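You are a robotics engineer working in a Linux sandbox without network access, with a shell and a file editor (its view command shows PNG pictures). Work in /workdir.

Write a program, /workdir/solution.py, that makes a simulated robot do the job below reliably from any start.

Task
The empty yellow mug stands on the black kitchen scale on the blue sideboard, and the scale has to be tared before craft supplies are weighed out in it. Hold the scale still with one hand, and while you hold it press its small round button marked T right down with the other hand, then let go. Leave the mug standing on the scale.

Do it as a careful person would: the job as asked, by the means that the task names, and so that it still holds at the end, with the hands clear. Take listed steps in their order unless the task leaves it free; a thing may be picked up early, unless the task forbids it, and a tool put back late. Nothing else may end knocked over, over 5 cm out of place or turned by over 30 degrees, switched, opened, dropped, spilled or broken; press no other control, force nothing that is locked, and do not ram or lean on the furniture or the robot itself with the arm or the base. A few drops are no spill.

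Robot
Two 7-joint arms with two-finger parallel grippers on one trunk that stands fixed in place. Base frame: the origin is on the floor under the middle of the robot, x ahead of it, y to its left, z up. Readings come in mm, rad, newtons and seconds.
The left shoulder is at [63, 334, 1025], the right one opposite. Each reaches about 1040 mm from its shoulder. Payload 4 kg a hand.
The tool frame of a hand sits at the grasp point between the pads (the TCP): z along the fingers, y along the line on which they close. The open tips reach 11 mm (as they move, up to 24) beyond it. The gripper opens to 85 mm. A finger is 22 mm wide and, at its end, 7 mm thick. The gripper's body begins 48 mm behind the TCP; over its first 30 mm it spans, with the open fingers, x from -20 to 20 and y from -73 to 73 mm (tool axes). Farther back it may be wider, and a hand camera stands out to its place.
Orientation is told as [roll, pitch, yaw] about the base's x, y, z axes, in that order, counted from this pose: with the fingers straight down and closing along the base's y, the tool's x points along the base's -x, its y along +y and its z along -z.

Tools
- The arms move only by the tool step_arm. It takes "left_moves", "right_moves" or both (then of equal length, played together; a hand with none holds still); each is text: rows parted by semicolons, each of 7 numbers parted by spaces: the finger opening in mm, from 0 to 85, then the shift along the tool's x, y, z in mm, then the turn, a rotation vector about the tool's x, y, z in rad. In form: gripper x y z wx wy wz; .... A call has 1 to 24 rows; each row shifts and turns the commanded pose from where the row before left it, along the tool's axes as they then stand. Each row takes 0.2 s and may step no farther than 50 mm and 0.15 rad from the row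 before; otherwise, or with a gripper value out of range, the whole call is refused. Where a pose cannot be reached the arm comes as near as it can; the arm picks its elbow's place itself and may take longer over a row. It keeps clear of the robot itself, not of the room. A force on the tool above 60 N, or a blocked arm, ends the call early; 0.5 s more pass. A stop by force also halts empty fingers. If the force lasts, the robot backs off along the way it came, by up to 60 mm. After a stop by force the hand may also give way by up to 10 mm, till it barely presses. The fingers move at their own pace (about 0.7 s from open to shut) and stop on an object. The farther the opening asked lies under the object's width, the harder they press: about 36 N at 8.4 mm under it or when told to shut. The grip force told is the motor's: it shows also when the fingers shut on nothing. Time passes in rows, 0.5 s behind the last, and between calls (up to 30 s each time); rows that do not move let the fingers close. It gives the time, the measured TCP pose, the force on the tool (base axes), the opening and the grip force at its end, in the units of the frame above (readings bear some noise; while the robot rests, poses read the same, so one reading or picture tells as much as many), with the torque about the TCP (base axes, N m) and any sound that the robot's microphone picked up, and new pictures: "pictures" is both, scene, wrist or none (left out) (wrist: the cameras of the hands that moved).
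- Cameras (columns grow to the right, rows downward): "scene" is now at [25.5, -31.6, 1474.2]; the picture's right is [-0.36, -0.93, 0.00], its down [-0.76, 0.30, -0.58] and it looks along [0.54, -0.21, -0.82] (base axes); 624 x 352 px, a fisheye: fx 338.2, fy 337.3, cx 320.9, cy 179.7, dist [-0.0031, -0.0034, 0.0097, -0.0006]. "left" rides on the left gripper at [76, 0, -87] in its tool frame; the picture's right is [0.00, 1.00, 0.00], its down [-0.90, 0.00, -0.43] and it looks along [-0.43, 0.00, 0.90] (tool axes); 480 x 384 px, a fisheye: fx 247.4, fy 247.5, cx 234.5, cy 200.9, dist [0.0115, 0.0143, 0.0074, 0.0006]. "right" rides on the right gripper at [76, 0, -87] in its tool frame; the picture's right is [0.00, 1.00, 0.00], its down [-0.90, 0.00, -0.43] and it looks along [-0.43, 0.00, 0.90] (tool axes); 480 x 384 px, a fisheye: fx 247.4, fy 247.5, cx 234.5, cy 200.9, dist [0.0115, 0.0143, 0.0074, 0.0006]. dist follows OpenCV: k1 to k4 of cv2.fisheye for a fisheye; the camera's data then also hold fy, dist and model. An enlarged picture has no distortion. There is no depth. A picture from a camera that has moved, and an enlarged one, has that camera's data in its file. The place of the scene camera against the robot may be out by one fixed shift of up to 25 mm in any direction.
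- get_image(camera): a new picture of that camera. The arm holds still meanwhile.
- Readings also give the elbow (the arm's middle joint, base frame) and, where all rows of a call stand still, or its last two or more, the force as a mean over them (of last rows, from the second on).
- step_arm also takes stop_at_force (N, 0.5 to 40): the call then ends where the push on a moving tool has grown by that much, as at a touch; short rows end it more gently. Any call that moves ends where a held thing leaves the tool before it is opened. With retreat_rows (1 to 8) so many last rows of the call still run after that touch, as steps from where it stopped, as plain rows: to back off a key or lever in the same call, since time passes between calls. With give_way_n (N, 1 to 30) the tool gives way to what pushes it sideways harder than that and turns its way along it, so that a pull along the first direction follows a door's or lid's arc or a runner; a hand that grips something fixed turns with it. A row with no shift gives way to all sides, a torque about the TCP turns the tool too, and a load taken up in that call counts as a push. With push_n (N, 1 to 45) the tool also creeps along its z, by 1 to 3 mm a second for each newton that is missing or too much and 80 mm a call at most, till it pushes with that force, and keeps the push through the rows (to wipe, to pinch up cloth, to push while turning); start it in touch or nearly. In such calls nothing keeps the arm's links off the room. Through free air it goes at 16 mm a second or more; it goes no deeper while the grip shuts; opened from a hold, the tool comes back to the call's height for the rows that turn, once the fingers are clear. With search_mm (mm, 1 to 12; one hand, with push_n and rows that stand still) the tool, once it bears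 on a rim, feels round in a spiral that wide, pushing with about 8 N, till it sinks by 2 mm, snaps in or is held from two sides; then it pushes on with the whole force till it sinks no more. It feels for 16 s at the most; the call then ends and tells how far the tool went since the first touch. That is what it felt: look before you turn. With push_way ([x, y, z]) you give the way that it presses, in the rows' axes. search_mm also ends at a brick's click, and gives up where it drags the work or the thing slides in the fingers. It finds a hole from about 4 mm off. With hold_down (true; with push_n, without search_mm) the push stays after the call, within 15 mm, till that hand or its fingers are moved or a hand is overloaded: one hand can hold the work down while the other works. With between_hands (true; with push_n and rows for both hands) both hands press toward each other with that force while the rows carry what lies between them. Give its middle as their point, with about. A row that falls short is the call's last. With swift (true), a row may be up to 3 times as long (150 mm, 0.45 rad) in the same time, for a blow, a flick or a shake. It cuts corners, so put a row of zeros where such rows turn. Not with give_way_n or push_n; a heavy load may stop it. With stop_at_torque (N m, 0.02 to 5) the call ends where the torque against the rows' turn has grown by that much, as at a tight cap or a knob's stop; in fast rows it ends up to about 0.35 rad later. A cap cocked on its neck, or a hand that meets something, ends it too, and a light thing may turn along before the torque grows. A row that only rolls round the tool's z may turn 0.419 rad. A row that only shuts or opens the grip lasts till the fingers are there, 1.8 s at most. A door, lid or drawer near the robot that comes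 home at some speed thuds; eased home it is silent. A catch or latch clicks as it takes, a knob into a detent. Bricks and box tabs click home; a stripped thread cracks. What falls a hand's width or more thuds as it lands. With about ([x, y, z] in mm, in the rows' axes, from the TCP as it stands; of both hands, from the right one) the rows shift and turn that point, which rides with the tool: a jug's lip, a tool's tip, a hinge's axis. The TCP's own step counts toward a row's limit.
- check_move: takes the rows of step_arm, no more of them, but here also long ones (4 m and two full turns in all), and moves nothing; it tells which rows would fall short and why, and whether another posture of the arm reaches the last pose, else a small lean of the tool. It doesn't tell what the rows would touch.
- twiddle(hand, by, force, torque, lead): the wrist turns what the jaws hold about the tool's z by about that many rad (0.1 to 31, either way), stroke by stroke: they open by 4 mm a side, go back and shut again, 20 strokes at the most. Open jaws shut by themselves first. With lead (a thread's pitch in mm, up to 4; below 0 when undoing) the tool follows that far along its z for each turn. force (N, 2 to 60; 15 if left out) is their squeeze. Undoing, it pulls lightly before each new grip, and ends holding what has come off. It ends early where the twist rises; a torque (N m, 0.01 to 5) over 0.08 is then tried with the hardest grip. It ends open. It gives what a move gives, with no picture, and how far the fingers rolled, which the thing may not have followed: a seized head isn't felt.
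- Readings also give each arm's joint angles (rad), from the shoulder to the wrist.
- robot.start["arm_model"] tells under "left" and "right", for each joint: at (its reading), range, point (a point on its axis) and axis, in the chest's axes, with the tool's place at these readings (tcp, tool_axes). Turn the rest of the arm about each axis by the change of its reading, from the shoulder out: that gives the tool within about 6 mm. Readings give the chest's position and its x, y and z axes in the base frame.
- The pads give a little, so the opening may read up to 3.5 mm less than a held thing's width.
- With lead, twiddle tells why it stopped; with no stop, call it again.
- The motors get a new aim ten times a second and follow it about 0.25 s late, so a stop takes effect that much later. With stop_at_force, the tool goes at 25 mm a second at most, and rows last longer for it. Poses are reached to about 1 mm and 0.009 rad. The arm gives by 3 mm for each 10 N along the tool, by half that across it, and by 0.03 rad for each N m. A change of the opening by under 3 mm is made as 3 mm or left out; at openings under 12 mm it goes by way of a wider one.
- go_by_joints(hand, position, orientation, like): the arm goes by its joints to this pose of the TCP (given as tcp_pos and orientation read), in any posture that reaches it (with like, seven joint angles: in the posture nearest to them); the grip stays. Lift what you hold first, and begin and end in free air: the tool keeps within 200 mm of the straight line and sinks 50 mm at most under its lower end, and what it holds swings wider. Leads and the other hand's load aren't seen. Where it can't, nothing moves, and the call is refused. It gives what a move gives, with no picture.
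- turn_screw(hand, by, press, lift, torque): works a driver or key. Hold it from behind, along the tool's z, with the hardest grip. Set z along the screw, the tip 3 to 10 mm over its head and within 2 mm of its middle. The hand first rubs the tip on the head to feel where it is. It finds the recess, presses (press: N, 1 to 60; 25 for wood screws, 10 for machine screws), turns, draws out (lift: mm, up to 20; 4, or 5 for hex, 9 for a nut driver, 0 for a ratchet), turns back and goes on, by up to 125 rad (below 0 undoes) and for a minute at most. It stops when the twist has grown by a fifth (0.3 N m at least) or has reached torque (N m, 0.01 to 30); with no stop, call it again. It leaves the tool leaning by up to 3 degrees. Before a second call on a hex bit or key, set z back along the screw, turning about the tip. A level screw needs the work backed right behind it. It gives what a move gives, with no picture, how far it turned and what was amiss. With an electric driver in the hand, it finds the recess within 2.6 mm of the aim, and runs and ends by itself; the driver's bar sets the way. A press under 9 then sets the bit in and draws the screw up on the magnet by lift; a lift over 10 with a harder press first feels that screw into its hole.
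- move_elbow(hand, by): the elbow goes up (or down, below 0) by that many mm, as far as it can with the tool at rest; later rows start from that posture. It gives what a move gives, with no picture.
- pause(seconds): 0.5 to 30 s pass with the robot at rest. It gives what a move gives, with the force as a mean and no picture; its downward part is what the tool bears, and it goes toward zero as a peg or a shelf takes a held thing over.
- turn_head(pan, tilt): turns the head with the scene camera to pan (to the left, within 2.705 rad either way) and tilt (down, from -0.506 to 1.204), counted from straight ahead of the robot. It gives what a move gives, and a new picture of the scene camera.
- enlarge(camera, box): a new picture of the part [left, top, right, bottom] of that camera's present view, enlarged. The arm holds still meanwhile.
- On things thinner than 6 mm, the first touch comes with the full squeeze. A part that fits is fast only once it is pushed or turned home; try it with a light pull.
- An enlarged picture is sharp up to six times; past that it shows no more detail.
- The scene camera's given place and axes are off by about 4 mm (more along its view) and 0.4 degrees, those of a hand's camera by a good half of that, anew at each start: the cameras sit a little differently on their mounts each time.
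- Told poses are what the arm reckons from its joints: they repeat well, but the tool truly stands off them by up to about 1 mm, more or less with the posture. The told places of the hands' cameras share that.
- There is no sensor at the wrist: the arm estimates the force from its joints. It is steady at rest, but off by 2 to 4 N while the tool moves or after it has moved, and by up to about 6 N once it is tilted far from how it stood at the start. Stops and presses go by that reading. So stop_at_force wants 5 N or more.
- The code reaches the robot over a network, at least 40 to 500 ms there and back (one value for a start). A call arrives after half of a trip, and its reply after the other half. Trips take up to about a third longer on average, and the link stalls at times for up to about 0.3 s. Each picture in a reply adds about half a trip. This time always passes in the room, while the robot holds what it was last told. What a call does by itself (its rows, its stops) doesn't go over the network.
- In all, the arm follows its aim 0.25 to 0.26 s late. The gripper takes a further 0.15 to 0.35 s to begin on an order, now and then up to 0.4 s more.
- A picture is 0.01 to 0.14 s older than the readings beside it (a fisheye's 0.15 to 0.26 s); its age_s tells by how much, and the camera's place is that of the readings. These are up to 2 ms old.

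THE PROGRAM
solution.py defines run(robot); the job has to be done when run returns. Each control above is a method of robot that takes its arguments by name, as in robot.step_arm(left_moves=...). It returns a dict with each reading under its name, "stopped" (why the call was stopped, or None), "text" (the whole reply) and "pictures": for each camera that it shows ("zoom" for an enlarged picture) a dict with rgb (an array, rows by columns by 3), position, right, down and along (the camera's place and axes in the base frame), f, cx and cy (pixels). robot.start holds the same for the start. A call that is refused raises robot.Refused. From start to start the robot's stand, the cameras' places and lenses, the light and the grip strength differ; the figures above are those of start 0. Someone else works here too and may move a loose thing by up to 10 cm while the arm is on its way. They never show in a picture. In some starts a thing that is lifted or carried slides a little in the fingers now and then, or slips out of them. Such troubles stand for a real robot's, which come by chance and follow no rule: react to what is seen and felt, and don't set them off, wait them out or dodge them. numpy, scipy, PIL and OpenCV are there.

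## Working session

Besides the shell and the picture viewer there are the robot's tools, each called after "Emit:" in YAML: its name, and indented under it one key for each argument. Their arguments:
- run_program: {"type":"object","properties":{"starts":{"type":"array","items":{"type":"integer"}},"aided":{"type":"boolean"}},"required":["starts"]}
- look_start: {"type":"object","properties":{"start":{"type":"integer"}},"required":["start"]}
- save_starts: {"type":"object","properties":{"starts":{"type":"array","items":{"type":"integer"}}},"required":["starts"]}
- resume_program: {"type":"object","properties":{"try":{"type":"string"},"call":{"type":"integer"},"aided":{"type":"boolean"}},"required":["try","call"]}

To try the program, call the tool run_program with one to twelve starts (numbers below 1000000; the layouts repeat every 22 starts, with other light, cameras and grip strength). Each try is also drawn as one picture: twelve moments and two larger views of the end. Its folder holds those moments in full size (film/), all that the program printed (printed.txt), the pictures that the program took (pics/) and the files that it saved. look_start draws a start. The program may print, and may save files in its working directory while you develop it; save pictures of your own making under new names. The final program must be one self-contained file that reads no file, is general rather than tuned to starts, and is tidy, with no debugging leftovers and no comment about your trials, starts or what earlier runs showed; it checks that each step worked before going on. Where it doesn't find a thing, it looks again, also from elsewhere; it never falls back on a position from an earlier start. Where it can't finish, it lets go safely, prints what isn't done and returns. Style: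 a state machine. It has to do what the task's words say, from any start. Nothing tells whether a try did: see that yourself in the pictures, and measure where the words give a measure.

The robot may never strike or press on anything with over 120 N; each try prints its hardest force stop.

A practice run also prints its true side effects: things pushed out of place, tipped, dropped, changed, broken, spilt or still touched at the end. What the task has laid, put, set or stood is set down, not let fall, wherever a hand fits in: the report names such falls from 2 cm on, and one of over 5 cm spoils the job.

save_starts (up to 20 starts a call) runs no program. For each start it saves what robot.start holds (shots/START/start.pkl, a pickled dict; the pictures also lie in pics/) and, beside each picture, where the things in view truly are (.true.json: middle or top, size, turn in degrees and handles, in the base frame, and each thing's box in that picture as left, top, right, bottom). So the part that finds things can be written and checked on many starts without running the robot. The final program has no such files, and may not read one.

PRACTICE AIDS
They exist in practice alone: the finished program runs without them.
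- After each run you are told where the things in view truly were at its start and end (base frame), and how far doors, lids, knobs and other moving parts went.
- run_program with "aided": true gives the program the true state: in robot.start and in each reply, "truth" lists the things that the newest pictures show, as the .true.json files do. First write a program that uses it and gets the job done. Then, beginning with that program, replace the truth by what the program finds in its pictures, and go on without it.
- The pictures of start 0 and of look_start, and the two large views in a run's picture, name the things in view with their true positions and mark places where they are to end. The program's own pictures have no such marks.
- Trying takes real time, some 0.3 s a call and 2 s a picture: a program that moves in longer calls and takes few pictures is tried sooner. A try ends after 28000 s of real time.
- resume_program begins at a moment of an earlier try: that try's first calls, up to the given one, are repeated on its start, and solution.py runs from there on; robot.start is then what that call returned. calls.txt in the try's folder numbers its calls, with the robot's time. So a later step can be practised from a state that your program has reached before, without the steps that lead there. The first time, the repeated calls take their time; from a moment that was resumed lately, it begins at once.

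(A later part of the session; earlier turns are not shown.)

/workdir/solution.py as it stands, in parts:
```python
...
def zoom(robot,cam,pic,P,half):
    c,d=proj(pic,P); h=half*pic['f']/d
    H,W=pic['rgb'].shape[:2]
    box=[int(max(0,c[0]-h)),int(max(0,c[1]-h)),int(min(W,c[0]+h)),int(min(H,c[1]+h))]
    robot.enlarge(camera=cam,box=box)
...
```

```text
truly, at the end (base frame, mm): kitchen scale middle [668.0, 70.0, 829.0], turned -90.0 degrees; kitchen scale tare button middle [582.0, 15.0, 839.0], slid to -0.0 (shut 0.0, open 2.0); mug middle [686.0, 88.0, 885.0], turned 90.0 degrees; thread spool middle [598.0, 220.0, 841.0], turned 90.0 degrees; thread spool middle [633.0, 270.0, 841.0], turned 90.0 degrees; thread spool middle [598.0, 320.0, 841.0], turned 90.0 degrees; tape measure middle [638.0, 430.0, 853.0], turned -90.0 degrees; dial middle [868.0, 260.0, 868.0], turned to 0.0 degrees (shut 0.0, open 355.0); kitchen timer middle [868.0, 260.0, 837.0], turned -90.0 degrees
truly, parts that move: kitchen scale tare button slides from 0 (shut) to 2 (open) mm: -0 at the start, -0 to 1.6 on the way, -0 at the end; dial turns from 0 (shut) to 355 (open) degrees: 0 at the start, 0 to 0 on the way, 0 at the end; top craft sideboard drawer slides from 0 (shut) to 368 (open) mm: 0 at the start, 0 to 0 on the way, 0 at the end
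start 0.0 None [463.6, 284.4, 1110.1] [425.1, -175.3, 1142.8] [0.0, 0.0, 0.0] [0.0, 0.0, 0.0] []  []
view 2.9 None [582.0, 132.2, 1009.8] [581.8, 8.7, 1014.2] [-1.1, 1.4, 0.8] [-1.7, -0.2, 0.5] []  []
hover 4.8 None [582.5, 131.9, 915.2] [581.6, 9.7, 918.8] [-0.2, 0.2, 2.2] [0.6, 1.2, 0.6] []  []
near 6.2 None [581.4, 131.5, 876.0] [581.8, 9.7, 918.9] [0.1, -0.3, 1.4] [-0.5, 1.0, 0.4] []  []
touch 8.2 stopped in row 7 (left hand): the force on the tool changed by as much as was asked; the commanded pose now lies on the row's line, as far along as the tool got [582.3, 131.9, 862.2] [581.8, 9.7, 918.8] [0.5, 0.4, 2.6] [-0.2, 0.7, 0.0] []  []
hold 10.1 None [582.3, 131.8, 862.1] [581.7, 9.7, 918.8] [-0.9, 1.5, 8.9] [-0.4, 0.8, 0.1] []  []
rnear 11.8 None [582.3, 131.8, 862.1] [582.4, 9.1, 874.7] [-1.4, 1.7, 10.6] [-2.2, 1.3, 0.5] []  []
press 14.6 stopped in row 10 (right hand): the force on the tool changed by as much as was asked; the commanded pose now lies on the row's line, as far along as the tool got [582.3, 131.8, 862.1] [582.3, 9.6, 862.9] [-1.3, 1.9, 10.6] [-1.2, -0.9, 2.5] ['heard: click']  []
time: 14.6
left_tcp_pos: [582.3, 131.8, 862.1]
left_orientation: [-0.3, -0.004, -0.003]
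left_ft_force: [-1.3, 1.9, 10.6]
left_still pressing with: 10
left_torque: [-0.03, 0.17, 0.1]
left_finger_gap: 0.0
left_grip_force: 30.2
left_joint angles: [-0.361, 1.072, -1.206, 1.449, 0.808, 1.082, 2.302]
left_elbow: [398.9, 469.1, 1232.0]
right_tcp_pos: [582.3, 9.6, 862.9]
right_orientation: [0.246, 0.0, 0.001]
right_ft_force: [-1.2, -0.9, 2.5]
right_torque: [0.19, -0.36, -0.08]
right_finger_gap: 0.0
right_grip_force: 27.7
right_joint angles: [0.206, 0.894, -0.539, 1.225, 0.243, 0.981, 2.482]
right_elbow: [380.0, -269.1, 1291.0]
right joints allow a turn about the tool's z of: [6.283, -1.047]
chest position: [-0.2, -0.2, 1024.8]
chest axes: [[1.0, 0.0, 0.0003], [0.0, 1.0, 0.0], [-0.0003, 0.0, 1.0]]
head pan, tilt: [0.131, 0.71]
heard: click
stopped in row 10 (right hand): the force on the tool changed by as much as was asked; the commanded pose now lies on the row's line, as far along as the tool got
up 15.6 None [582.3, 131.8, 862.1] [581.6, 9.4, 917.5] [-1.6, 1.9, 10.7] [0.4, -1.8, 0.8] []  []
end 17.4 None [582.0, 130.8, 1006.5] [582.1, 8.5, 1014.2] [1.6, 0.6, 2.8] [-1.9, 1.2, 0.1] []  []

start 8: the program ran to its end; ended at 18 s after 15 calls; force stops 0; side effects: none; picture: runs/005_start8/film.png
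truly, at the start (base frame, mm): kitchen scale middle [668.0, 20.0, 829.0], turned -90.0 degrees; kitchen scale tare button middle [582.0, -35.0, 839.0], slid to -0.0 (shut 0.0, open 2.0); mug middle [686.0, 38.0, 885.0], turned 90.0 degrees; thread spool middle [598.0, 170.0, 841.0], turned 90.0 degrees
truly, at the end (base frame, mm): kitchen scale middle [668.0, 20.0, 829.0], turned -90.0 degrees; kitchen scale tare button middle [582.0, -35.0, 839.0], slid to -0.0 (shut 0.0, open 2.0); mug middle [686.0, 38.0, 885.0], turned 90.0 degrees; thread spool middle [598.0, 170.0, 841.0], turned 90.0 degrees; thread spool middle [633.0, 220.0, 841.0], turned 90.0 degrees; thread spool middle [598.0, 270.0, 841.0], turned 90.0 degrees; tape measure middle [638.0, 380.0, 853.0], turned -90.0 degrees; dial middle [868.0, 210.0, 868.0], turned to 0.0 degrees (shut 0.0, open 355.0); kitchen timer middle [868.0, 210.0, 837.0], turned -90.0 degrees
truly, parts that move: kitchen scale tare button slides from 0 (shut) to 2 (open) mm: -0 at the start, -0 to 1.5 on the way, -0 at the end; dial turns from 0 (shut) to 355 (open) degrees: 0 at the start, 0 to 0 on the way, 0 at the end; top craft sideboard drawer slides from 0 (shut) to 368 (open) mm: 0 at the start, 0 to 0 on the way, 0 at the end
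start 0.0 None [343.5, 152.3, 1202.6] [433.0, -154.2, 1089.4] [0.0, 0.0, 0.0] [0.0, 0.0, 0.0] []  []
view 3.1 None [581.4, 82.4, 1011.1] [581.4, -40.6, 1013.5] [-0.6, -0.9, -0.9] [-0.3, -0.8, 0.2] []  []
hover 5.6 None [582.1, 80.8, 914.4] [582.1, -40.6, 918.4] [0.9, -2.8, -0.5] [0.1, 0.0, -0.3] []  []
near 7.0 None [582.1, 81.8, 875.5] [582.1, -40.5, 918.5] [-0.9, -0.6, -1.3] [0.1, -0.5, -1.0] []  []
touch 9.1 stopped in row 7 (left hand): the force on the tool changed by as much as was asked; the commanded pose now lies on the row's line, as far along as the tool got [582.0, 82.4, 862.1] [582.1, -40.5, 918.5] [-0.7, -0.9, 0.3] [0.3, -0.7, -0.8] []  []
hold 10.9 None [582.1, 82.3, 862.0] [581.9, -40.5, 918.6] [-3.7, 0.8, 9.2] [0.2, -0.9, -1.0] []  []
rnear 11.9 None [582.0, 82.2, 862.0] [581.1, -40.8, 875.5] [-4.2, 1.1, 10.9] [0.3, 1.0, -0.9] []  []
press 14.5 stopped in row 10 (right hand): the force on the tool changed by as much as was asked; the commanded pose now lies on the row's line, as far along as the tool got [582.0, 82.1, 862.0] [582.6, -40.5, 863.0] [-3.6, 0.7, 10.6] [0.5, 0.4, 1.6] ['heard: click']  []
time: 14.5
left_tcp_pos: [582.0, 82.1, 862.0]
left_orientation: [-0.297, -0.003, -0.005]
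left_ft_force: [-3.6, 0.7, 10.6]
left_still pressing with: 10
left_torque: [0.18, 0.15, -0.13]
left_finger_gap: 0.0
left_grip_force: 35.8
left_joint angles: [0.093, 0.778, -0.356, 1.415, -0.042, 0.878, 2.834]
left_elbow: [353.0, 309.0, 1326.0]
right_tcp_pos: [582.6, -40.5, 863.0]
right_orientation: [0.248, -0.002, 0.002]
right_ft_force: [0.5, 0.4, 1.6]
right_torque: [-0.19, 0.03, 0.05]
right_finger_gap: 0.0
right_grip_force: 32.4
right_joint angles: [0.072, 0.871, -0.62, 1.318, 0.295, 0.953, 2.51]
right_elbow: [378.9, -314.0, 1299.1]
right joints allow a turn about the tool's z of: [6.283, -1.047]
chest position: [-0.2, 0.2, 1024.8]
chest axes: [[1.0, 0.0, 0.0003], [0.0, 1.0, 0.0], [-0.0003, 0.0, 1.0]]
head pan, tilt: [-0.422, 1.119]
heard: click
stopped in row 10 (right hand): the force on the tool changed by as much as was asked; the commanded pose now lies on the row's line, as far along as the tool got
up 16.3 None [582.0, 82.1, 862.0] [582.9, -40.8, 916.3] [-3.8, 0.6, 10.3] [0.8, -0.4, -1.7] []  []
end 17.9 None [581.9, 82.4, 1004.0] [581.1, -41.3, 1014.6] [-0.1, -1.3, -1.5] [-0.3, 0.5, -2.0] []  []

start 9: the program ran to its end; ended at 18 s after 15 calls; force stops 0; side effects: none; picture: runs/005_start9/film.png
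truly, at the start (base frame, mm): kitchen scale middle [668.0, -30.0, 829.0], turned -90.0 degrees; kitchen scale tare button middle [582.0, -85.0, 839.0], slid to -0.0 (shut 0.0, open 2.0); thread spool middle [598.0, 120.0, 841.0], turned 90.0 degrees; thread spool middle [598.0, 220.0, 841.0], turned 90.0 degrees; thread spool middle [633.0, 170.0, 841.0], turned 90.0 degrees; tape measure middle [638.0, 330.0, 853.0], turned -90.0 degrees; mug middle [686.0, -12.0, 885.0], turned 90.0 degrees
truly, at the end (base frame, mm): kitchen scale middle [668.0, -30.0, 829.0], turned -90.0 degrees; kitchen scale tare button middle [582.0, -85.0, 839.0], slid to -0.0 (shut 0.0, open 2.0); mug middle [686.0, -12.0, 885.0], turned 90.0 degrees; thread spool middle [598.0, 120.0, 841.0], turned 90.0 degrees; thread spool middle [633.0, 170.0, 841.0], turned 90.0 degrees; thread spool middle [598.0, 220.0, 841.0], turned 90.0 degrees; tape measure middle [638.0, 330.0, 853.0], turned -90.0 degrees; dial middle [868.0, 160.0, 868.0], turned to 0.0 degrees (shut 0.0, open 355.0); kitchen timer middle [868.0, 160.0, 837.0], turned -90.0 degrees
truly, parts that move: kitchen scale tare button slides from 0 (shut) to 2 (open) mm: -0 at the start, -0 to 1.6 on the way, -0 at the end; dial turns from 0 (shut) to 355 (open) degrees: 0 at the start, 0 to 0 on the way, 0 at the end; top craft sideboard drawer slides from 0 (shut) to 368 (open) mm: 0 at the start, 0 to 0 on the way, 0 at the end
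start 0.0 None [433.2, 153.8, 1121.9] [395.1, -235.0, 1174.9] [0.0, 0.0, 0.0] [0.0, 0.0, 0.0] []  []
view 2.7 None [581.8, 31.8, 1009.8] [582.5, -91.2, 1013.2] [0.0, -0.3, -0.2] [-0.5, 0.4, 0.9] []  []
hover 4.8 None [582.5, 31.9, 915.3] [582.2, -91.0, 918.4] [-0.5, 0.3, 1.5] [0.1, -0.2, 1.6] []  []
near 6.8 None [582.0, 31.0, 876.0] [582.2, -91.1, 918.9] [-1.7, -0.3, 0.3] [-0.3, 0.5, 1.4] []  []
touch 8.9 stopped in row 7 (left hand): the force on the tool changed by as much as was asked; the commanded pose now lies on the row's line, as far along as the tool got [582.0, 32.6, 861.9] [582.2, -91.0, 918.9] [-1.1, 0.6, 2.3] [-0.1, 0.6, 1.5] []  []
hold 10.8 None [582.1, 32.3, 861.8] [581.9, -91.1, 919.2] [-4.1, 3.7, 11.3] [-0.2, 0.5, 1.3] []  []
rnear 11.9 None [582.1, 32.3, 861.8] [581.7, -90.4, 875.3] [-3.8, 3.5, 10.0] [0.2, -0.3, 2.7] []  []
press 14.7 stopped in row 10 (right hand): the force on the tool changed by as much as was asked; the commanded pose now lies on the row's line, as far along as the tool got [582.1, 32.3, 861.8] [582.1, -90.8, 863.1] [-3.6, 3.4, 9.9] [0.9, -1.0, 2.8] ['heard: click']  []
time: 14.7
left_tcp_pos: [582.1, 32.3, 861.8]
left_orientation: [-0.297, 0.0, 0.005]
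left_ft_force: [-3.6, 3.4, 9.9]
left_still pressing with: 10
left_torque: [0.12, -0.02, 0.11]
left_finger_gap: 0.0
left_grip_force: 20.8
left_joint angles: [0.051, 0.876, -0.635, 1.337, 0.265, 0.911, 2.529]
left_elbow: [381.0, 319.9, 1296.9]
right_tcp_pos: [582.1, -90.8, 863.1]
right_orientation: [0.248, 0.0, -0.005]
right_ft_force: [0.9, -1.0, 2.8]
right_torque: [0.11, -0.08, 0.06]
right_finger_gap: 0.0
right_grip_force: 19.0
right_joint angles: [2.88, -0.998, 2.058, 1.436, 0.728, 1.056, 2.293]
right_elbow: [402.0, -407.0, 1258.0]
right joints allow a turn about the tool's z of: [5.585, -1.047]
chest position: [-0.1, 0.0, 1024.9]
chest axes: [[1.0, 0.0, 0.0003], [0.0, 1.0, -0.0001], [-0.0003, 0.0001, 1.0]]
head pan, tilt: [0.035, 1.126]
heard: click
stopped in row 10 (right hand): the force on the tool changed by as much as was asked; the commanded pose now lies on the row's line, as far along as the tool got
up 15.9 None [582.1, 32.3, 861.8] [582.1, -90.3, 918.5] [-3.8, 3.5, 9.9] [-0.1, 0.1, 1.5] []  []
end 17.9 None [582.3, 32.3, 1005.3] [582.2, -90.9, 1013.2] [0.0, -0.4, 1.0] [0.6, 1.2, -0.2] []  []

start 10: the program ran to its end; ended at 17 s after 15 calls; force stops 0; side effects: none; picture: runs/005_start10/film.png
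truly, at the start (base frame, mm): kitchen scale middle [668.0, 70.0, 829.0], turned -90.0 degrees; kitchen scale tare button middle [582.0, 15.0, 839.0], slid to -0.0 (shut 0.0, open 2.0); thread spool middle [598.0, 220.0, 841.0], turned 90.0 degrees; thread spool middle [598.0, 320.0, 841.0], turned 90.0 degrees; mug middle [686.0, 88.0, 885.0], turned 90.0 degrees; thread spool middle [633.0, 270.0, 841.0], turned 90.0 degrees; tape measure middle [638.0, 430.0, 853.0], turned -90.0 degrees
truly, at the end (base frame, mm): kitchen scale middle [668.0, 70.0, 829.0], turned -90.0 degrees; kitchen scale tare button middle [582.0, 15.0, 839.0], slid to -0.0 (shut 0.0, open 2.0); mug middle [686.0, 88.0, 885.0], turned 90.0 degrees; thread spool middle [598.0, 220.0, 841.0], turned 90.0 degrees; thread spool middle [633.0, 270.0, 841.0], turned 90.0 degrees; thread spool middle [598.0, 320.0, 841.0], turned 90.0 degrees; tape measure middle [638.0, 430.0, 853.0], turned -90.0 degrees; dial middle [868.0, 260.0, 868.0], turned to 0.0 degrees (shut 0.0, open 355.0); kitchen timer middle [868.0, 260.0, 837.0], turned -90.0 degrees
truly, parts that move: kitchen scale tare button slides from 0 (shut) to 2 (open) mm: -0 at the start, -0 to 1.5 on the way, -0 at the end; dial turns from 0 (shut) to 355 (open) degrees: 0 at the start, 0 to 0 on the way, 0 at the end; top craft sideboard drawer slides from 0 (shut) to 368 (open) mm: 0 at the start, 0 to 0 on the way, 0 at the end
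start 0.0 None [387.8, 247.0, 1174.3] [434.9, -149.7, 1110.5] [0.0, 0.0, 0.0] [0.0, 0.0, 0.0] []  []
view 3.0 None [582.1, 132.6, 1011.2] [581.9, 9.7, 1013.5] [-0.5, -0.1, 1.2] [-1.0, 0.1, -0.8] []  []
hover 4.7 None [581.7, 131.9, 915.2] [581.5, 9.0, 918.9] [-1.9, 0.6, 2.0] [-0.1, 0.5, -0.5] []  []
near 6.8 None [582.7, 131.2, 874.8] [581.5, 9.0, 918.9] [-1.3, 0.4, 1.1] [-0.4, 0.3, -1.0] []  []
touch 8.8 stopped in row 7 (left hand): the force on the tool changed by as much as was asked; the commanded pose now lies on the row's line, as far along as the tool got [581.9, 131.8, 861.9] [581.5, 8.9, 918.9] [-0.8, 0.6, 1.2] [-0.7, 0.0, -0.9] []  []
hold 10.7 None [581.9, 131.7, 861.8] [581.3, 9.0, 919.0] [-2.8, 1.6, 9.3] [-1.0, 0.2, -0.8] []  []
rnear 11.7 None [581.9, 131.7, 861.8] [582.0, 9.5, 875.0] [-2.7, 1.7, 8.9] [-1.3, 0.9, -0.2] []  []
press 14.5 stopped in row 10 (right hand): the force on the tool changed by as much as was asked; the commanded pose now lies on the row's line, as far along as the tool got [581.9, 131.7, 861.8] [582.1, 9.4, 862.4] [-3.3, 2.0, 10.9] [-0.7, 1.0, 1.4] ['heard: click']  []
time: 14.5
left_tcp_pos: [581.9, 131.7, 861.8]
left_orientation: [-0.305, -0.002, 0.004]
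left_ft_force: [-3.3, 2.0, 10.9]
left_still pressing with: 10
left_torque: [0.03, 0.03, 0.06]
left_finger_gap: 0.0
left_grip_force: 19.2
left_joint angles: [-0.26, 0.904, -0.871, 1.457, 0.454, 0.93, 2.539]
left_elbow: [374.9, 422.0, 1289.2]
right_tcp_pos: [582.1, 9.4, 862.4]
right_orientation: [0.25, 0.0, -0.002]
right_ft_force: [-0.7, 1.0, 1.4]
right_torque: [0.05, -0.25, 0.03]
right_finger_gap: 0.0
right_grip_force: 28.5
right_joint angles: [0.201, 0.895, -0.55, 1.229, 0.25, 0.976, 2.475]
right_elbow: [381.1, -271.2, 1291.0]
right joints allow a turn about the tool's z of: [6.283, -1.047]
chest position: [-0.3, -0.0, 1024.9]
chest axes: [[1.0, 0.0, 0.0003], [0.0, 1.0, 0.0], [-0.0003, 0.0, 1.0]]
head pan, tilt: [-0.298, 0.6]
heard: click
stopped in row 10 (right hand): the force on the tool changed by as much as was asked; the commanded pose now lies on the row's line, as far along as the tool got
up 15.5 None [581.9, 131.7, 861.8] [581.2, 8.0, 917.3] [-3.5, 2.1, 11.1] [-0.2, 1.4, -2.5] []  []
end 17.4 None [581.7, 130.8, 1004.9] [582.4, 10.4, 1014.0] [-0.3, 0.1, 0.7] [-1.6, 1.4, -2.3] []  []

start 11: the program ran to its end; ended at 18 s after 15 calls; force stops 0; side effects: none; picture: runs/005_start11/film.png
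truly, at the start (base frame, mm): kitchen scale middle [668.0, 20.0, 829.0], turned -90.0 degrees; kitchen scale tare button middle [582.0, -35.0, 839.0], slid to -0.0 (shut 0.0, open 2.0); thread spool middle [598.0, 170.0, 841.0], turned 90.0 degrees; thread spool middle [598.0, 270.0, 841.0], turned 90.0 degrees; thread spool middle [633.0, 220.0, 841.0], turned 90.0 degrees; mug middle [686.0, 38.0, 885.0], turned 90.0 degrees; tape measure middle [638.0, 380.0, 853.0], turned -90.0 degrees
truly, at the end (base frame, mm): kitchen scale middle [668.0, 20.0, 829.0], turned -90.0 degrees; kitchen scale tare button middle [582.0, -35.0, 839.0], slid to -0.0 (shut 0.0, open 2.0); mug middle [686.0, 38.0, 885.0], turned 90.0 degrees; thread spool middle [598.0, 170.0, 841.0], turned 90.0 degrees; thread spool middle [633.0, 220.0, 841.0], turned 90.0 degrees; thread spool middle [598.0, 270.0, 841.0], turned 90.0 degrees; tape measure middle [638.0, 380.0, 853.0], turned -90.0 degrees; dial middle [868.0, 210.0, 868.0], turned to 0.0 degrees (shut 0.0, open 355.0); kitchen timer middle [868.0, 210.0, 837.0], turned -90.0 degrees
truly, parts that move: kitchen scale tare button slides from 0 (shut) to 2 (open) mm: -0 at the start, -0 to 1.5 on the way, -0 at the end; dial turns from 0 (shut) to 355 (open) degrees: 0 at the start, 0 to 0 on the way, 0 at the end; top craft sideboard drawer slides from 0 (shut) to 368 (open) mm: 0 at the start, 0 to 0 on the way, 0 at the end
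start 0.0 None [423.2, 178.8, 1109.9] [436.3, -145.1, 1113.0] [0.0, 0.0, 0.0] [0.0, 0.0, 0.0] []  []
view 2.8 None [581.8, 82.1, 1010.7] [581.8, -41.3, 1014.8] [0.5, -1.0, -1.7] [0.9, 0.7, 0.1] []  []
hover 5.4 None [582.5, 81.5, 914.8] [582.6, -40.2, 917.5] [-0.1, 0.2, -0.8] [0.9, -0.5, -0.1] []  []
near 7.0 None [581.3, 82.2, 875.3] [582.6, -40.3, 917.7] [1.0, -0.9, -1.0] [1.0, 0.3, 0.3] []  []
touch 9.0 stopped in row 7 (left hand): the force on the tool changed by as much as was asked; the commanded pose now lies on the row's line, as far along as the tool got [582.1, 81.0, 863.0] [582.6, -40.3, 917.6] [1.5, 1.0, -0.4] [1.2, 0.6, 0.0] []  []
hold 10.9 None [582.0, 80.8, 862.9] [582.4, -40.3, 917.8] [-1.4, 1.5, 10.2] [1.2, 0.6, -0.1] []  []
rnear 12.1 None [582.0, 80.8, 862.9] [582.0, -40.9, 875.2] [-1.5, 1.6, 10.2] [0.1, 0.5, -0.3] []  []
press 15.0 stopped in row 10 (right hand): the force on the tool changed by as much as was asked; the commanded pose now lies on the row's line, as far along as the tool got [582.0, 80.8, 862.9] [582.0, -41.0, 862.4] [-1.3, 1.5, 10.2] [1.2, -0.4, 1.1] ['heard: click']  []
time: 15.0
left_tcp_pos: [582.0, 80.8, 862.9]
left_orientation: [-0.299, -0.005, -0.007]
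left_ft_force: [-1.3, 1.5, 10.2]
left_still pressing with: 10
left_torque: [-0.05, 0.39, -0.07]
left_finger_gap: 0.0
left_grip_force: 21.9
left_joint angles: [-0.136, 0.911, -0.838, 1.401, 0.449, 0.935, 2.477]
left_elbow: [386.1, 382.2, 1286.0]
right_tcp_pos: [582.0, -41.0, 862.4]
right_orientation: [0.25, 0.0, 0.0]
right_ft_force: [1.2, -0.4, 1.1]
right_torque: [0.0, 0.23, 0.17]
right_finger_gap: 0.0
right_grip_force: 20.0
right_joint angles: [0.086, 0.86, -0.583, 1.323, 0.258, 0.946, 2.534]
right_elbow: [376.0, -309.0, 1302.1]
right joints allow a turn about the tool's z of: [6.283, -1.047]
chest position: [-0.3, 0.1, 1024.9]
chest axes: [[1.0, 0.0, 0.0003], [0.0, 1.0, 0.0], [-0.0003, 0.0, 1.0]]
head pan, tilt: [-0.225, 1.185]
heard: click
stopped in row 10 (right hand): the force on the tool changed by as much as was asked; the commanded pose now lies on the row's line, as far along as the tool got
up 16.2 None [582.0, 80.8, 862.9] [581.6, -40.9, 918.2] [-1.4, 1.4, 10.4] [1.4, -0.4, -0.7] []  []
end 18.1 None [582.8, 82.2, 1003.9] [582.3, -41.1, 1013.4] [1.7, 0.3, -1.4] [1.2, -0.1, -1.0] []  []

start 12: the program ran to its end; ended at 19 s after 15 calls; force stops 0; side effects: none; picture: runs/005_start12/film.png
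truly, at the start (base frame, mm): kitchen scale middle [668.0, -30.0, 829.0], turned -90.0 degrees; kitchen scale tare button middle [582.0, -85.0, 839.0], slid to -0.0 (shut 0.0, open 2.0); thread spool middle [598.0, 120.0, 841.0], turned 90.0 degrees; thread spool middle [598.0, 220.0, 841.0], turned 90.0 degrees; thread spool middle [633.0, 170.0, 841.0], turned 90.0 degrees; mug middle [686.0, -12.0, 885.0], turned 90.0 degrees; tape measure middle [638.0, 330.0, 853.0], turned -90.0 degrees
truly, at the end (base frame, mm): kitchen scale middle [668.0, -30.0, 829.0], turned -90.0 degrees; kitchen scale tare button middle [582.0, -85.0, 839.0], slid to -0.0 (shut 0.0, open 2.0); mug middle [686.0, -12.0, 885.0], turned 90.0 degrees; thread spool middle [598.0, 120.0, 841.0], turned 90.0 degrees; thread spool middle [633.0, 170.0, 841.0], turned 90.0 degrees; thread spool middle [598.0, 220.0, 841.0], turned 90.0 degrees; tape measure middle [638.0, 330.0, 853.0], turned -90.0 degrees; dial middle [868.0, 160.0, 868.0], turned to 0.0 degrees (shut 0.0, open 355.0); kitchen timer middle [868.0, 160.0, 837.0], turned -90.0 degrees
truly, parts that move: kitchen scale tare button slides from 0 (shut) to 2 (open) mm: -0 at the start, -0 to 1.5 on the way, -0 at the end; dial turns from 0 (shut) to 355 (open) degrees: 0 at the start, 0 to 0 on the way, 0 at the end; top craft sideboard drawer slides from 0 (shut) to 368 (open) mm: 0 at the start, 0 to 0 on the way, 0 at the end
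start 0.0 None [445.1, 114.4, 1131.9] [397.9, -230.7, 1114.2] [0.0, 0.0, 0.0] [0.0, 0.0, 0.0] []  []
view 3.1 None [582.6, 31.6, 1010.4] [581.9, -90.8, 1013.9] [1.5, 0.1, -0.5] [-1.7, 0.3, 0.5] []  []
hover 5.8 None [581.5, 31.8, 915.5] [582.2, -90.1, 918.1] [0.3, 0.5, 0.2] [-0.9, -2.1, -0.3] []  []
near 7.5 None [581.8, 32.1, 875.3] [582.3, -90.1, 918.2] [0.8, -0.6, 0.6] [-0.7, -2.0, -0.4] []  []
touch 9.6 stopped in row 7 (left hand): the force on the tool changed by as much as was asked; the commanded pose now lies on the row's line, as far along as the tool got [582.2, 32.4, 861.9] [582.3, -90.1, 918.2] [-0.6, 1.0, 1.1] [-0.8, -1.9, -0.3] []  []
hold 11.4 None [582.3, 32.3, 861.8] [582.1, -90.1, 918.3] [-3.1, 2.8, 9.7] [-0.9, -1.8, -0.2] []  []
rnear 12.5 None [582.3, 32.3, 861.8] [581.5, -90.9, 874.9] [-3.3, 3.0, 10.0] [-0.7, 0.5, 0.8] []  []
press 15.3 stopped in row 10 (right hand): the force on the tool changed by as much as was asked; the commanded pose now lies on the row's line, as far along as the tool got [582.3, 32.2, 861.8] [582.6, -90.9, 862.6] [-3.1, 2.8, 9.7] [0.4, 0.4, 3.5] ['heard: click']  []
time: 15.3
left_tcp_pos: [582.3, 32.2, 861.8]
left_orientation: [-0.3, -0.004, -0.003]
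left_ft_force: [-3.1, 2.8, 9.7]
left_still pressing with: 10
left_torque: [0.01, 0.11, 0.04]
left_finger_gap: 0.0
left_grip_force: 33.9
left_joint angles: [0.148, 0.826, -0.429, 1.344, 0.051, 0.89, 2.688]
left_elbow: [364.9, 290.9, 1312.1]
right_tcp_pos: [582.6, -90.9, 862.6]
right_orientation: [0.246, -0.004, 0.0]
right_ft_force: [0.4, 0.4, 3.5]
right_torque: [-0.17, 0.2, 0.02]
right_finger_gap: 0.0
right_grip_force: 34.7
right_joint angles: [-0.18, 0.976, -0.995, 1.386, 0.653, 1.035, 2.33]
right_elbow: [398.1, -400.0, 1265.0]
right joints allow a turn about the tool's z of: [6.283, -1.047]
chest position: [-0.3, 0.0, 1024.9]
chest axes: [[1.0, 0.0, 0.0003], [0.0, 1.0, 0.0], [-0.0003, 0.0, 1.0]]
head pan, tilt: [0.494, 1.121]
heard: click
stopped in row 10 (right hand): the force on the tool changed by as much as was asked; the commanded pose now lies on the row's line, as far along as the tool got
up 16.3 None [582.3, 32.2, 861.8] [581.5, -91.3, 918.4] [-2.9, 2.6, 9.5] [-1.6, -1.2, 0.2] []  []
end 19.0 None [582.5, 31.7, 1003.9] [583.1, -90.6, 1011.7] [1.0, 0.3, 0.3] [-0.9, -1.8, -1.5] []  []
```

```bash
cd /workdir; ls runs/005_start1/pics | grep png | tr '\n' ' '; python3 -c "
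import glob
from PIL import Image
M=Image.new('RGB',(320*6,320*4))
for j,s in enumerate([1,5,8,12]):
  fs=sorted(glob.glob(f'runs/005_start{s}/pics/*zoom.png'))
  for i,f in enumerate(fs): M.paste(Image.open(f).resize((320,320)),(i*320,j*320))
M.save('m.png')
"
```

```text
000_left.png 000_right.png 000_scene.png 001_zoom.png 002_left.png 002_right.png 003_zoom.png 004_zoom.png 005_left.png 005_right.png 006_zoom.png 007_zoom.png 015_right.png 016_zoom.png 
```

View /workdir/m.png

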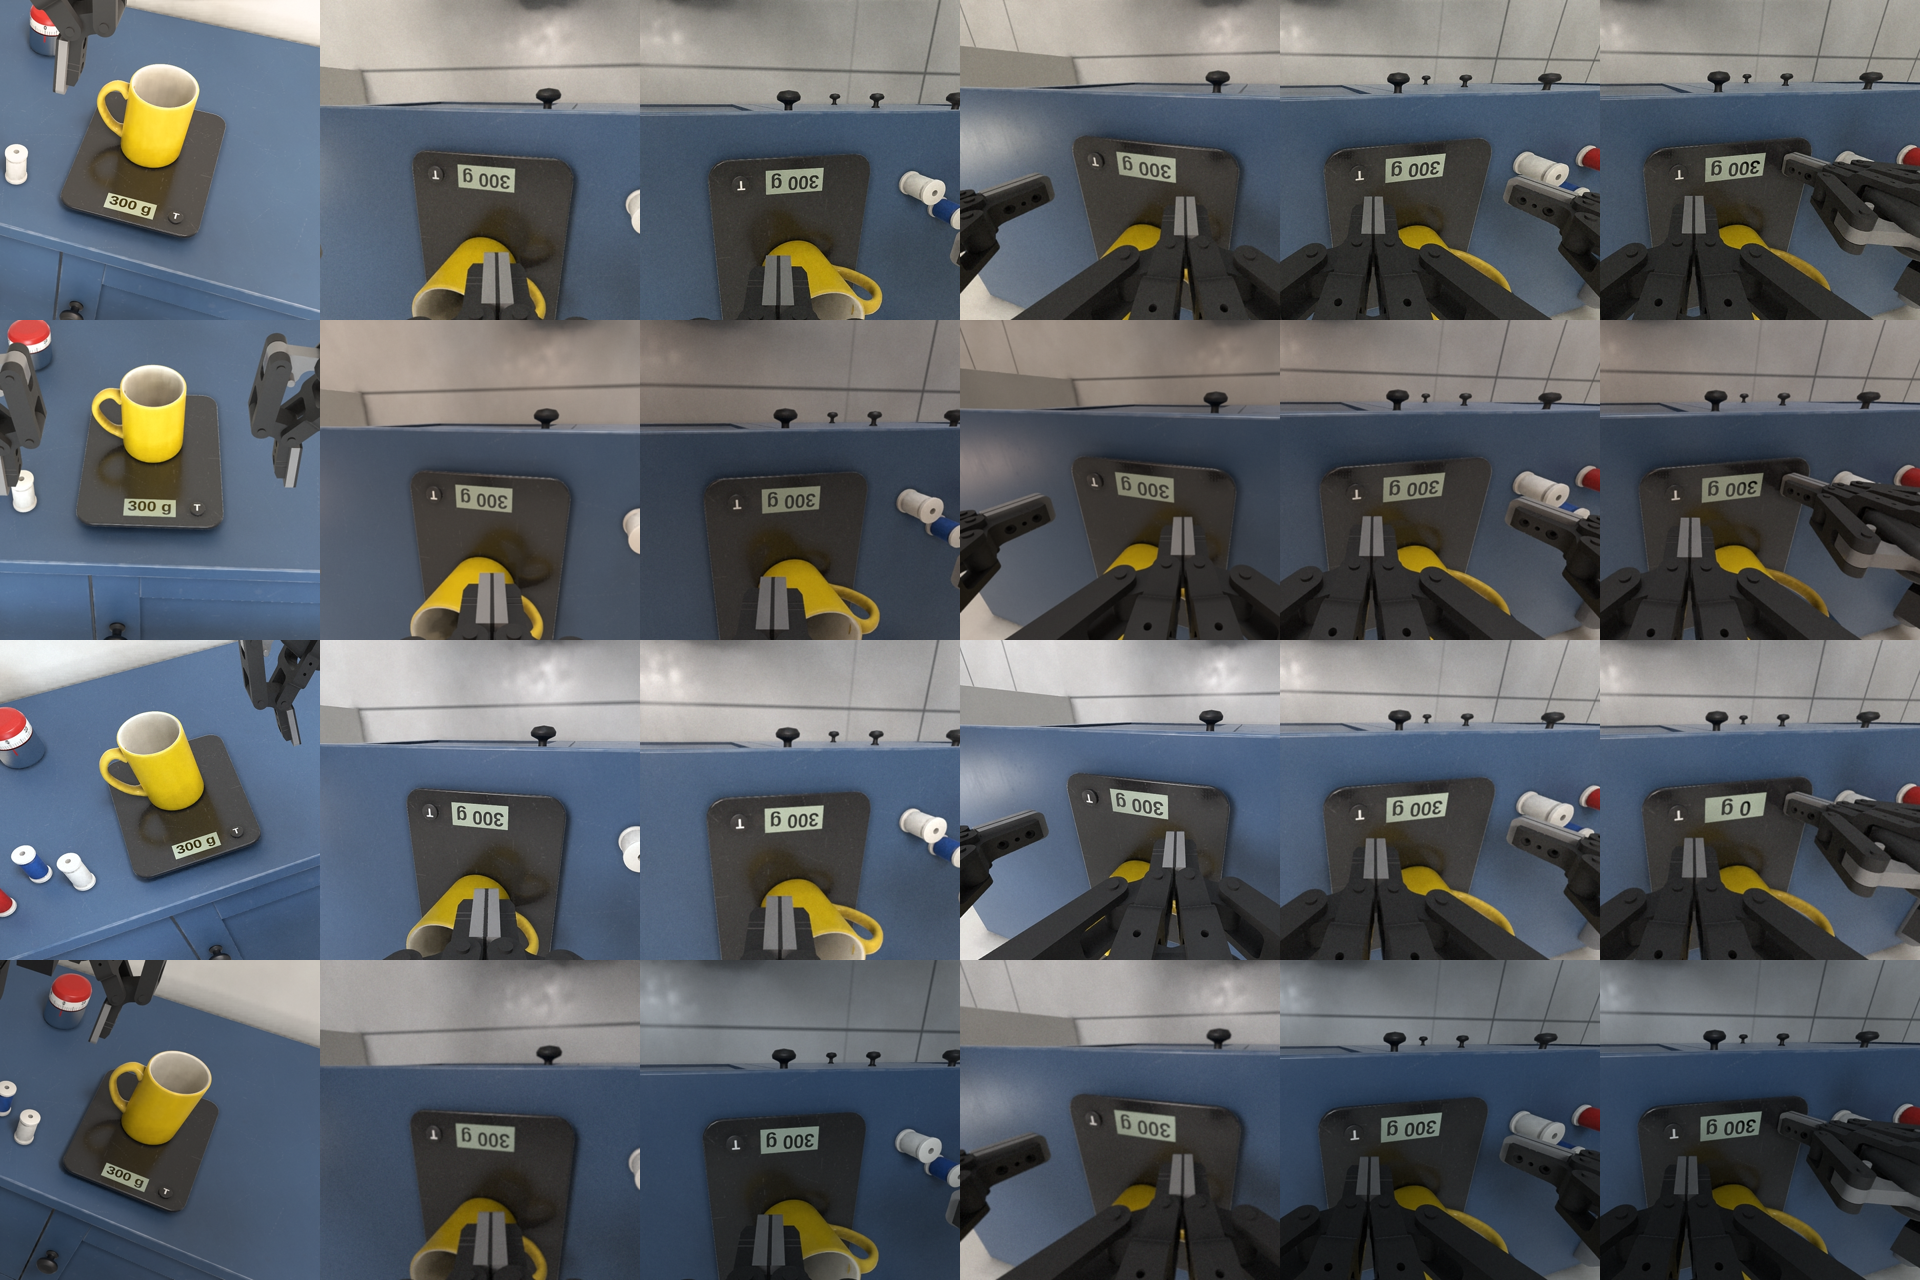

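```bash
cd /workdir; cat > vision.py <<'E'
# ---------------------------------------------------------------- cameras

class View:
    """One picture with its camera: a fisheye, or a pinhole if it is enlarged."""

    def __init__(self, picture):
        self.rgb = np.ascontiguousarray(picture["rgb"])
        self.position = np.array(picture["position"], float)
        self.axes = np.array([picture[k] for k in ("right", "down", "along")], float)
        self.focal = np.array([picture["f"], picture.get("fy", picture["f"])], float)
        self.centre = np.array([picture["cx"], picture["cy"]], float)
        self.dist = picture.get("dist") if picture.get("model") == "fisheye" else None

    def _radius(self, angle):
        """Distance from the picture's centre, in focal lengths, of a ray at this angle."""
        if self.dist is None:
            return np.tan(np.minimum(angle, 1.5))
        return angle * (1 + sum(k * angle ** (2 * i + 2) for i, k in enumerate(self.dist)))

    def project(self, points):
        local = (np.asarray(points, float) - self.position) @ self.axes.T
        off_axis = np.maximum(np.linalg.norm(local[..., :2], axis=-1, keepdims=True), 1e-9)
        radius = self._radius(np.arctan2(off_axis, local[..., 2:]))
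        return self.centre + self.focal * radius * local[..., :2] / off_axis

    def rays(self, pixels):
        flat = (np.asarray(pixels, float) - self.centre) / self.focal
        radius = np.maximum(np.linalg.norm(flat, axis=-1, keepdims=True), 1e-9)
        angles = np.linspace(0.0, 1.5, 1500)
        angle = np.interp(radius, self._radius(angles), angles)
        return np.concatenate([np.sin(angle) * flat / radius, np.cos(angle)], axis=-1) @ self.axes

    def on_level(self, pixels, z):
        """Where the rays of these pixels meet the level plane at height z."""
        rays = self.rays(pixels)
        return self.position + rays * (z - self.position[2]) / np.minimum(rays[..., 2:], -1e-3)

    def from_above(self, origin, right, across, ahead):
        """The level plane through origin as seen from above, at the given offsets along
        right (columns) and ahead of it (rows); also those points themselves."""
        points = (origin + np.asarray(across)[None, :, None] * right
                  + np.asarray(ahead)[:, None, None] * np.cross(UP, right))
        pixels = self.project(points).astype(np.float32)
        return cv2.remap(self.rgb, pixels[..., 0], pixels[..., 1], cv2.INTER_LINEAR), points

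    def box_round(self, pixel, half):
        """A box for enlarge about this pixel, kept inside the picture."""
        size = np.array(self.rgb.shape[1::-1])
        half = np.clip(half, 30, size.min() // 2)
        middle = np.clip(pixel, half, size - half)
        return [int(v) for v in (*(middle - half), *(middle + half))]


def meet(origins, directions):
    """The point nearest to all rays, and how far the worst of them misses it."""
    across = [np.eye(3) - np.outer(d, d) for d in directions]
    point = np.linalg.lstsq(sum(across), sum(a @ o for a, o in zip(across, origins)), rcond=None)[0]
    return point, max(np.linalg.norm(a @ (point - o)) for a, o in zip(across, origins))


# ---------------------------------------------------------------- finding things

@dataclass
class Panel:
    """The scale's display and T button. right runs along the display, as one reads it."""
    centre: np.ndarray
    right: np.ndarray
    length: float
    width: float
    button: np.ndarray

    @property
    def ahead(self):
        return np.cross(UP, self.right)

    def shift_from(self, other):
        return max(np.linalg.norm((self.centre - other.centre)[:2]),
                   np.linalg.norm((self.button - other.button)[:2]))


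@dataclass
class Sighting:
    """The panel in one picture, laid on an arbitrary level: only its rays are known."""
    view: View
    panel: Panel

    def ray(self):
        ray = self.panel.centre - self.view.position
        return ray / np.linalg.norm(ray)

    def at_level(self, z):
        eye, seen = self.view.position, self.panel
        grow = (z - eye[2]) / (seen.centre[2] - eye[2])
        grow_button = (z + BUTTON_RISE - eye[2]) / (seen.centre[2] - eye[2])
        return Panel(eye + grow * (seen.centre - eye), seen.right, grow * seen.length,
                     grow * seen.width, eye + grow_button * (seen.button - eye))


def yellow_mask(rgb):
    red, green, blue = cv2.split(cv2.GaussianBlur(rgb, (0, 0), 1.0).astype(np.float32))
    return (green - blue > 45) & (blue < 0.5 * green) & (green > 0.62 * red) & (green < 1.08 * red)


def find_mugs(view):
    """Middle and size, in pixels, of the largest yellow things in the picture."""
    _, _, stats, middles = cv2.connectedComponentsWithStats(yellow_mask(view.rgb).astype(np.uint8))
    areas = stats[1:, cv2.CC_STAT_AREA]
    return [(middles[i + 1], np.sqrt(areas[i])) for i in np.argsort(-areas)[:2] if areas[i] > 120]


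def find_displays(view):
    """Bright oblongs that lie level, bear dark writing and have a dark surround."""
    grey = cv2.GaussianBlur(view.rgb[..., :2].min(axis=2), (0, 0), 0.8)
    level = view.position[2] - 300.0
    found = []
    for threshold in np.geomspace(40, 220, 12):
        outlines, _ = cv2.findContours((grey > threshold).astype(np.uint8),
                                       cv2.RETR_LIST, cv2.CHAIN_APPROX_SIMPLE)
        for outline in outlines:
            if not 250 < cv2.contourArea(outline) < 0.2 * grey.size:
                continue
            hull = view.on_level(cv2.convexHull(outline)[:, 0], level)[:, :2].astype(np.float32)
            middle, (length, width), angle = cv2.minAreaRect(hull)
            if length < width:
                length, width, angle = width, length, angle + 90
            if not 2.0 * width < length < 4.0 * width or cv2.contourArea(hull) < 0.85 * length * width:
                continue
            centre = np.array([*middle, level])
            right = np.array([np.cos(np.radians(angle)), np.sin(np.radians(angle)), 0.0])
            patch, _ = view.from_above(centre, right, np.linspace(-0.6, 0.6, 60) * length,
                                       np.linspace(0.75, -0.75, 30) * width)
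            patch = patch[..., :2].min(axis=2)
            ink, paper = np.percentile(patch[7:-7, 7:-7], [3, 75])
            surround = np.percentile(np.r_[patch[0], patch[-1], patch[:, 0], patch[:, -1]], 80)
            if max(ink, surround) < 0.75 * paper:
                misfit = abs(threshold - (paper + surround) / 2) / paper
                found.append((misfit, centre, right, length, width))
    displays = []
    for _, centre, right, length, width in sorted(found, key=lambda item: item[0]):
        if all(np.linalg.norm(centre - other[0]) > width for other in displays):
            displays.append((centre, right, length, width))
    return displays


def letter_t(height):
    """A bright upright T of this many pixels on dark ground."""
    rows, cols = np.mgrid[-20:21, -20:21] / height
    bar = (abs(cols) < 0.44) & (rows > -0.5) & (rows < -0.3)
    stem = (abs(cols) < 0.11) & (abs(rows) < 0.5)
    return cv2.GaussianBlur((bar | stem).astype(np.float32), (0, 0), 1.8)


def find_panel(view):
    """The display that has a T beside it, or None."""
    best_score, best = MIN_T_MATCH, None
    for centre, axis, length, width in find_displays(view):
        for right in (axis, -axis):
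            patch, points = view.from_above(centre, right, np.linspace(-1.4, 1.4, 449) * length,
                                            np.linspace(0.35, -0.35, 113) * length)
            grey = patch.min(axis=2).astype(np.float32)
            for height in (18, 22, 26):
                match = cv2.matchTemplate(grey, letter_t(height), cv2.TM_CCOEFF_NORMED)
                places = points[20:-20, 20:-20]
                match[abs((places - centre) @ right) < 0.62 * length] = 0
                peak = np.unravel_index(match.argmax(), match.shape)
                if match[peak] > best_score:
                    best_score = match[peak]
                    best = Sighting(view, Panel(centre, right, length, width, places[peak]))
    return best


def triangulate(sightings, tolerance):
    """The panel from two or more sightings, or None if they do not agree."""
    rays = [s.ray() for s in sightings]
    if len(rays) < 2 or min(a @ b for a in rays for b in rays) > np.cos(0.2):
        return None
    centre, miss = meet([s.view.position for s in sightings], rays)
    if miss > tolerance or centre[2] > min(s.view.position[2] for s in sightings) - 50:
        return None
    panels = [s.at_level(centre[2]) for s in sightings]
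    if max(p.shift_from(panels[0]) for p in panels) > 2.5 * tolerance:
        return None
    right = sum(p.right for p in panels)
    return Panel(centre, right / np.linalg.norm(right), np.mean([p.length for p in panels]),
                 np.mean([p.width for p in panels]), np.mean([p.button for p in panels], axis=0))


def reads_zero(sighting):
    """Whether the display shows one ring-shaped digit and the unit, and nothing else."""
    panel = sighting.panel
    patch, _ = sighting.view.from_above(panel.centre, panel.right,
                                        np.linspace(-0.46, 0.46, 230) * panel.length,
                                        np.linspace(0.43, -0.43, 76) * panel.width)
    grey = cv2.GaussianBlur(patch[..., 1], (0, 0), 1.0)
    _, ink = cv2.threshold(grey, 0, 1, cv2.THRESH_BINARY_INV | cv2.THRESH_OTSU)
    outlines, tree = cv2.findContours(ink, cv2.RETR_CCOMP, cv2.CHAIN_APPROX_SIMPLE)
    shapes = [i for i, outline in enumerate(outlines) if cv2.contourArea(outline) > 40]
    signs = sorted((i for i in shapes if tree[0, i, 3] < 0), key=lambda i: outlines[i][:, 0, 0].min())
    if len(signs) != 2:
        return False
    holes = [i for i in shapes if tree[0, i, 3] == signs[0]]
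    _, _, width, height = cv2.boundingRect(outlines[signs[0]])
    return len(holes) == 1 and width < height < 2 * cv2.boundingRect(outlines[holes[0]])[3]
E
cat > vtest.py <<'E'
import json,glob,sys,time,pickle
import numpy as np, cv2
from dataclasses import dataclass
from PIL import Image
UP=np.array([0,0,1.]);BUTTON_RISE=3.;MIN_T_MATCH=0.65
exec(open('vision.py').read().replace("    return best\n","    global LAST; LAST=best_score\n    return best\n"))
def load(f):
    d=json.load(open(f.replace('.png','.json'))); d['rgb']=np.array(Image.open(f).convert('RGB')); return View(d)
if __name__=='__main__':
  for s in range(1,13):
    y0=[-30,70,20][s%3]
    fs=sorted(glob.glob(f'runs/005_start{s}/pics/*zoom.png'))
    S=[];line=f'{s:2d} '
    for f in fs:
        t=time.process_time();g=find_panel(load(f));t=time.process_time()-t; S.append(g)
        if g is None: line+=' NONE |'; continue
        p=g.at_level(838)
        line+=' %.2f %+.1f %+.1f %s|'%(LAST,p.button[0]-582,p.button[1]-y0+55,'Z' if reads_zero(g) else '')
    print(line,'%.2fs'%t)
    for a in (S[1:3],S[3:5]):
        p=triangulate(a,10); print('     ',(p.centre-[582,y0,838]).round(1),(p.button-[582,y0-55,841]).round(1),p.right.round(3),round(p.length,1),round(p.width,1),end='')
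    print()
E
python3 vtest.py
```

```text
 1  0.94 +22.7 +6.4 | 0.96 +0.1 +3.0 | 0.93 +2.1 +1.9 | 0.95 +0.1 +2.7 | 0.92 +0.6 +1.0 | 0.93 +0.2 +0.9 | 0.08s
      [ 1.6  1.5 -0.5] [ 1.2  2.3 -0.5] [-0.006 -1.     0.   ] 59.6 24.0      [ 1.2  0.7 -1.1] [ 0.9  1.5 -1.1] [-0.007 -1.     0.   ] 59.4 23.8
 2  0.97 +23.5 +3.8 | 0.97 -3.2 +2.2 | 0.98 -2.3 -0.1 | 0.97 -3.2 +2.5 | 0.98 -2.1 -0.1 | 0.97 -2.7 -0.4 | 0.06s
      [-1.6  0.3 -3.1] [-1.9  0.4 -3.1] [-0.003 -1.     0.   ] 60.4 24.2      [-1.5  0.3 -2.2] [-1.6  0.4 -2.2] [-0.004 -1.     0.   ] 60.3 24.2
 3  0.93 +28.3 -7.7 | 0.97 -0.2 -0.1 | 0.93 -0.5 -0.3 | 0.97 +0.3 +0.5 | 0.93 -0.2 -0.3 | 0.92 +0.4 +0.5 | 0.06s
      [-0.4 -0.9  0.6] [-0.5 -0.1  0.6] [ 0. -1.  0.] 59.5 23.7      [-0.1 -0.7  0.3] [-0.1  0.2  0.3] [-0. -1.  0.] 59.5 23.8
 4  0.93 +12.4 -7.2 | 0.95 -2.1 +4.9 | 0.98 +2.0 +2.8 | 0.95 -0.7 +4.1 | 0.97 +1.7 +2.2 | 0.98 +1.1 +2.2 | 0.05s
      [ 0.7  3.5 -2.4] [ 0.7  3.3 -2.4] [ 0.001 -1.     0.   ] 60.9 24.5      [ 1.2  2.7 -1.9] [ 1.4  2.4 -1.9] [-0.002 -1.     0.   ] 61.1 24.6
 5  0.96 +17.9 +9.1 | 0.97 -0.2 +0.9 | 0.96 -0.4 -2.1 | 0.96 -1.2 +1.2 | 0.96 +0.3 -1.8 | 0.96 -0.1 -2.1 | 0.05s
      [ 0.9 -1.6 -3. ] [ 0.6 -1.3 -3. ] [-0.002 -1.     0.   ] 60.6 24.4      [ 0.3 -1.3 -1.5] [ 0.2 -0.9 -1.5] [-0.003 -1.     0.   ] 60.2 24.1
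 6  0.95 +6.4 +6.2 | 0.97 +2.8 -0.7 | 0.96 +3.7 +0.3 | 0.97 +2.6 -1.1 | 0.96 +2.9 -0.4 | 0.95 +1.9 -0.4 | 0.06s
      [ 2.6 -0.3  0.8] [ 3.  -0.   0.8] [ 0.004 -1.     0.   ] 60.4 24.2      [ 2.4 -0.7 -0.1] [ 2.8 -0.8 -0.1] [ 0.005 -1.     0.   ] 60.7 24.4
 7  0.97 +22.6 +4.5 | 0.97 -2.2 -1.4 | 0.92 +0.4 +0.7 | 0.96 -2.3 -0.6 | 0.93 +0.4 +1.1 | 0.93 +0.4 +0.7 | 0.05s
      [-2.1 -0.4  4.2] [-2.1  0.6  4.2] [ 0.002 -1.     0.   ] 59.4 23.8      [-2.2  0.1  2.6] [-2.2  1.2  2.6] [ 0.001 -1.     0.   ] 59.5 23.8
 8  0.93 +32.3 -6.0 | 0.94 -2.3 -4.2 | 0.96 +0.1 +0.8 | 0.93 -2.9 -2.6 | 0.97 +0.6 +0.8 | 0.96 +0.6 +1.1 Z| 0.08s
      [-3.6 -2.2  9.2] [-3.8  0.4  9.2] [-0.002 -1.     0.   ] 58.0 23.4      [-3.5 -1.7  5.4] [-3.7  1.1  5.4] [-0.004 -1.     0.   ] 57.8 23.3
 9  0.96 +21.9 +1.7 | 0.97 +1.0 -0.3 | 0.97 +0.7 +4.0 | 0.97 +0.8 -0.4 | 0.97 +1.2 +3.6 | 0.98 +0.8 +3.4 Z| 0.08s
      [-1.4  1.5  7.5] [-1.4  3.5  7.5] [ 0.002 -1.     0.   ] 58.4 23.5      [-1.1  1.1  4.3] [-1.1  3.1  4.3] [ 0.003 -1.     0.   ] 58.7 23.7
10  0.95 +4.3 +6.6 | 0.97 +0.1 -0.4 | 0.97 +0.3 -0.3 | 0.96 +0.5 -1.3 | 0.97 +0.4 -0.1 | 0.97 +0.9 +0.8 | 0.07s
      [ 0.3 -0.7  0.1] [ 0.2 -0.3  0.1] [ 0. -1.  0.] 60.2 24.2      [-0.  -0.8  0.7] [ 0.1 -0.4  0.7] [ 0.001 -1.     0.   ] 60.1 24.2
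11  0.96 +20.4 -4.9 | 0.95 +0.2 +4.2 | 0.98 +1.5 +2.4 | 0.94 -0.2 +5.1 | 0.98 +1.7 +1.9 | 0.98 +1.5 +2.0 Z| 0.06s
      [ 1.5  2.7 -1.3] [ 1.2  3.  -1.3] [-0.002 -1.     0.   ] 60.1 24.2      [ 1.5  2.4 -1.2] [ 1.4  3.1 -1.2] [-0.001 -1.     0.   ] 60.1 24.2
12  0.96 +12.4 -8.3 | 0.97 -1.7 -0.4 | 0.94 -0.7 -3.7 | 0.96 -0.9 -1.7 | 0.96 -0.6 -3.0 | 0.96 -0.8 -3.3 | 0.08s
      [ 0.6 -2.5 -6.2] [ 0.7 -3.5 -6.2] [ 0.004 -1.     0.   ] 61.8 24.9      [ 0.2 -2.7 -3. ] [ 0.6 -3.5 -3. ] [ 0.005 -1.     0.   ] 61.6 24.9
```

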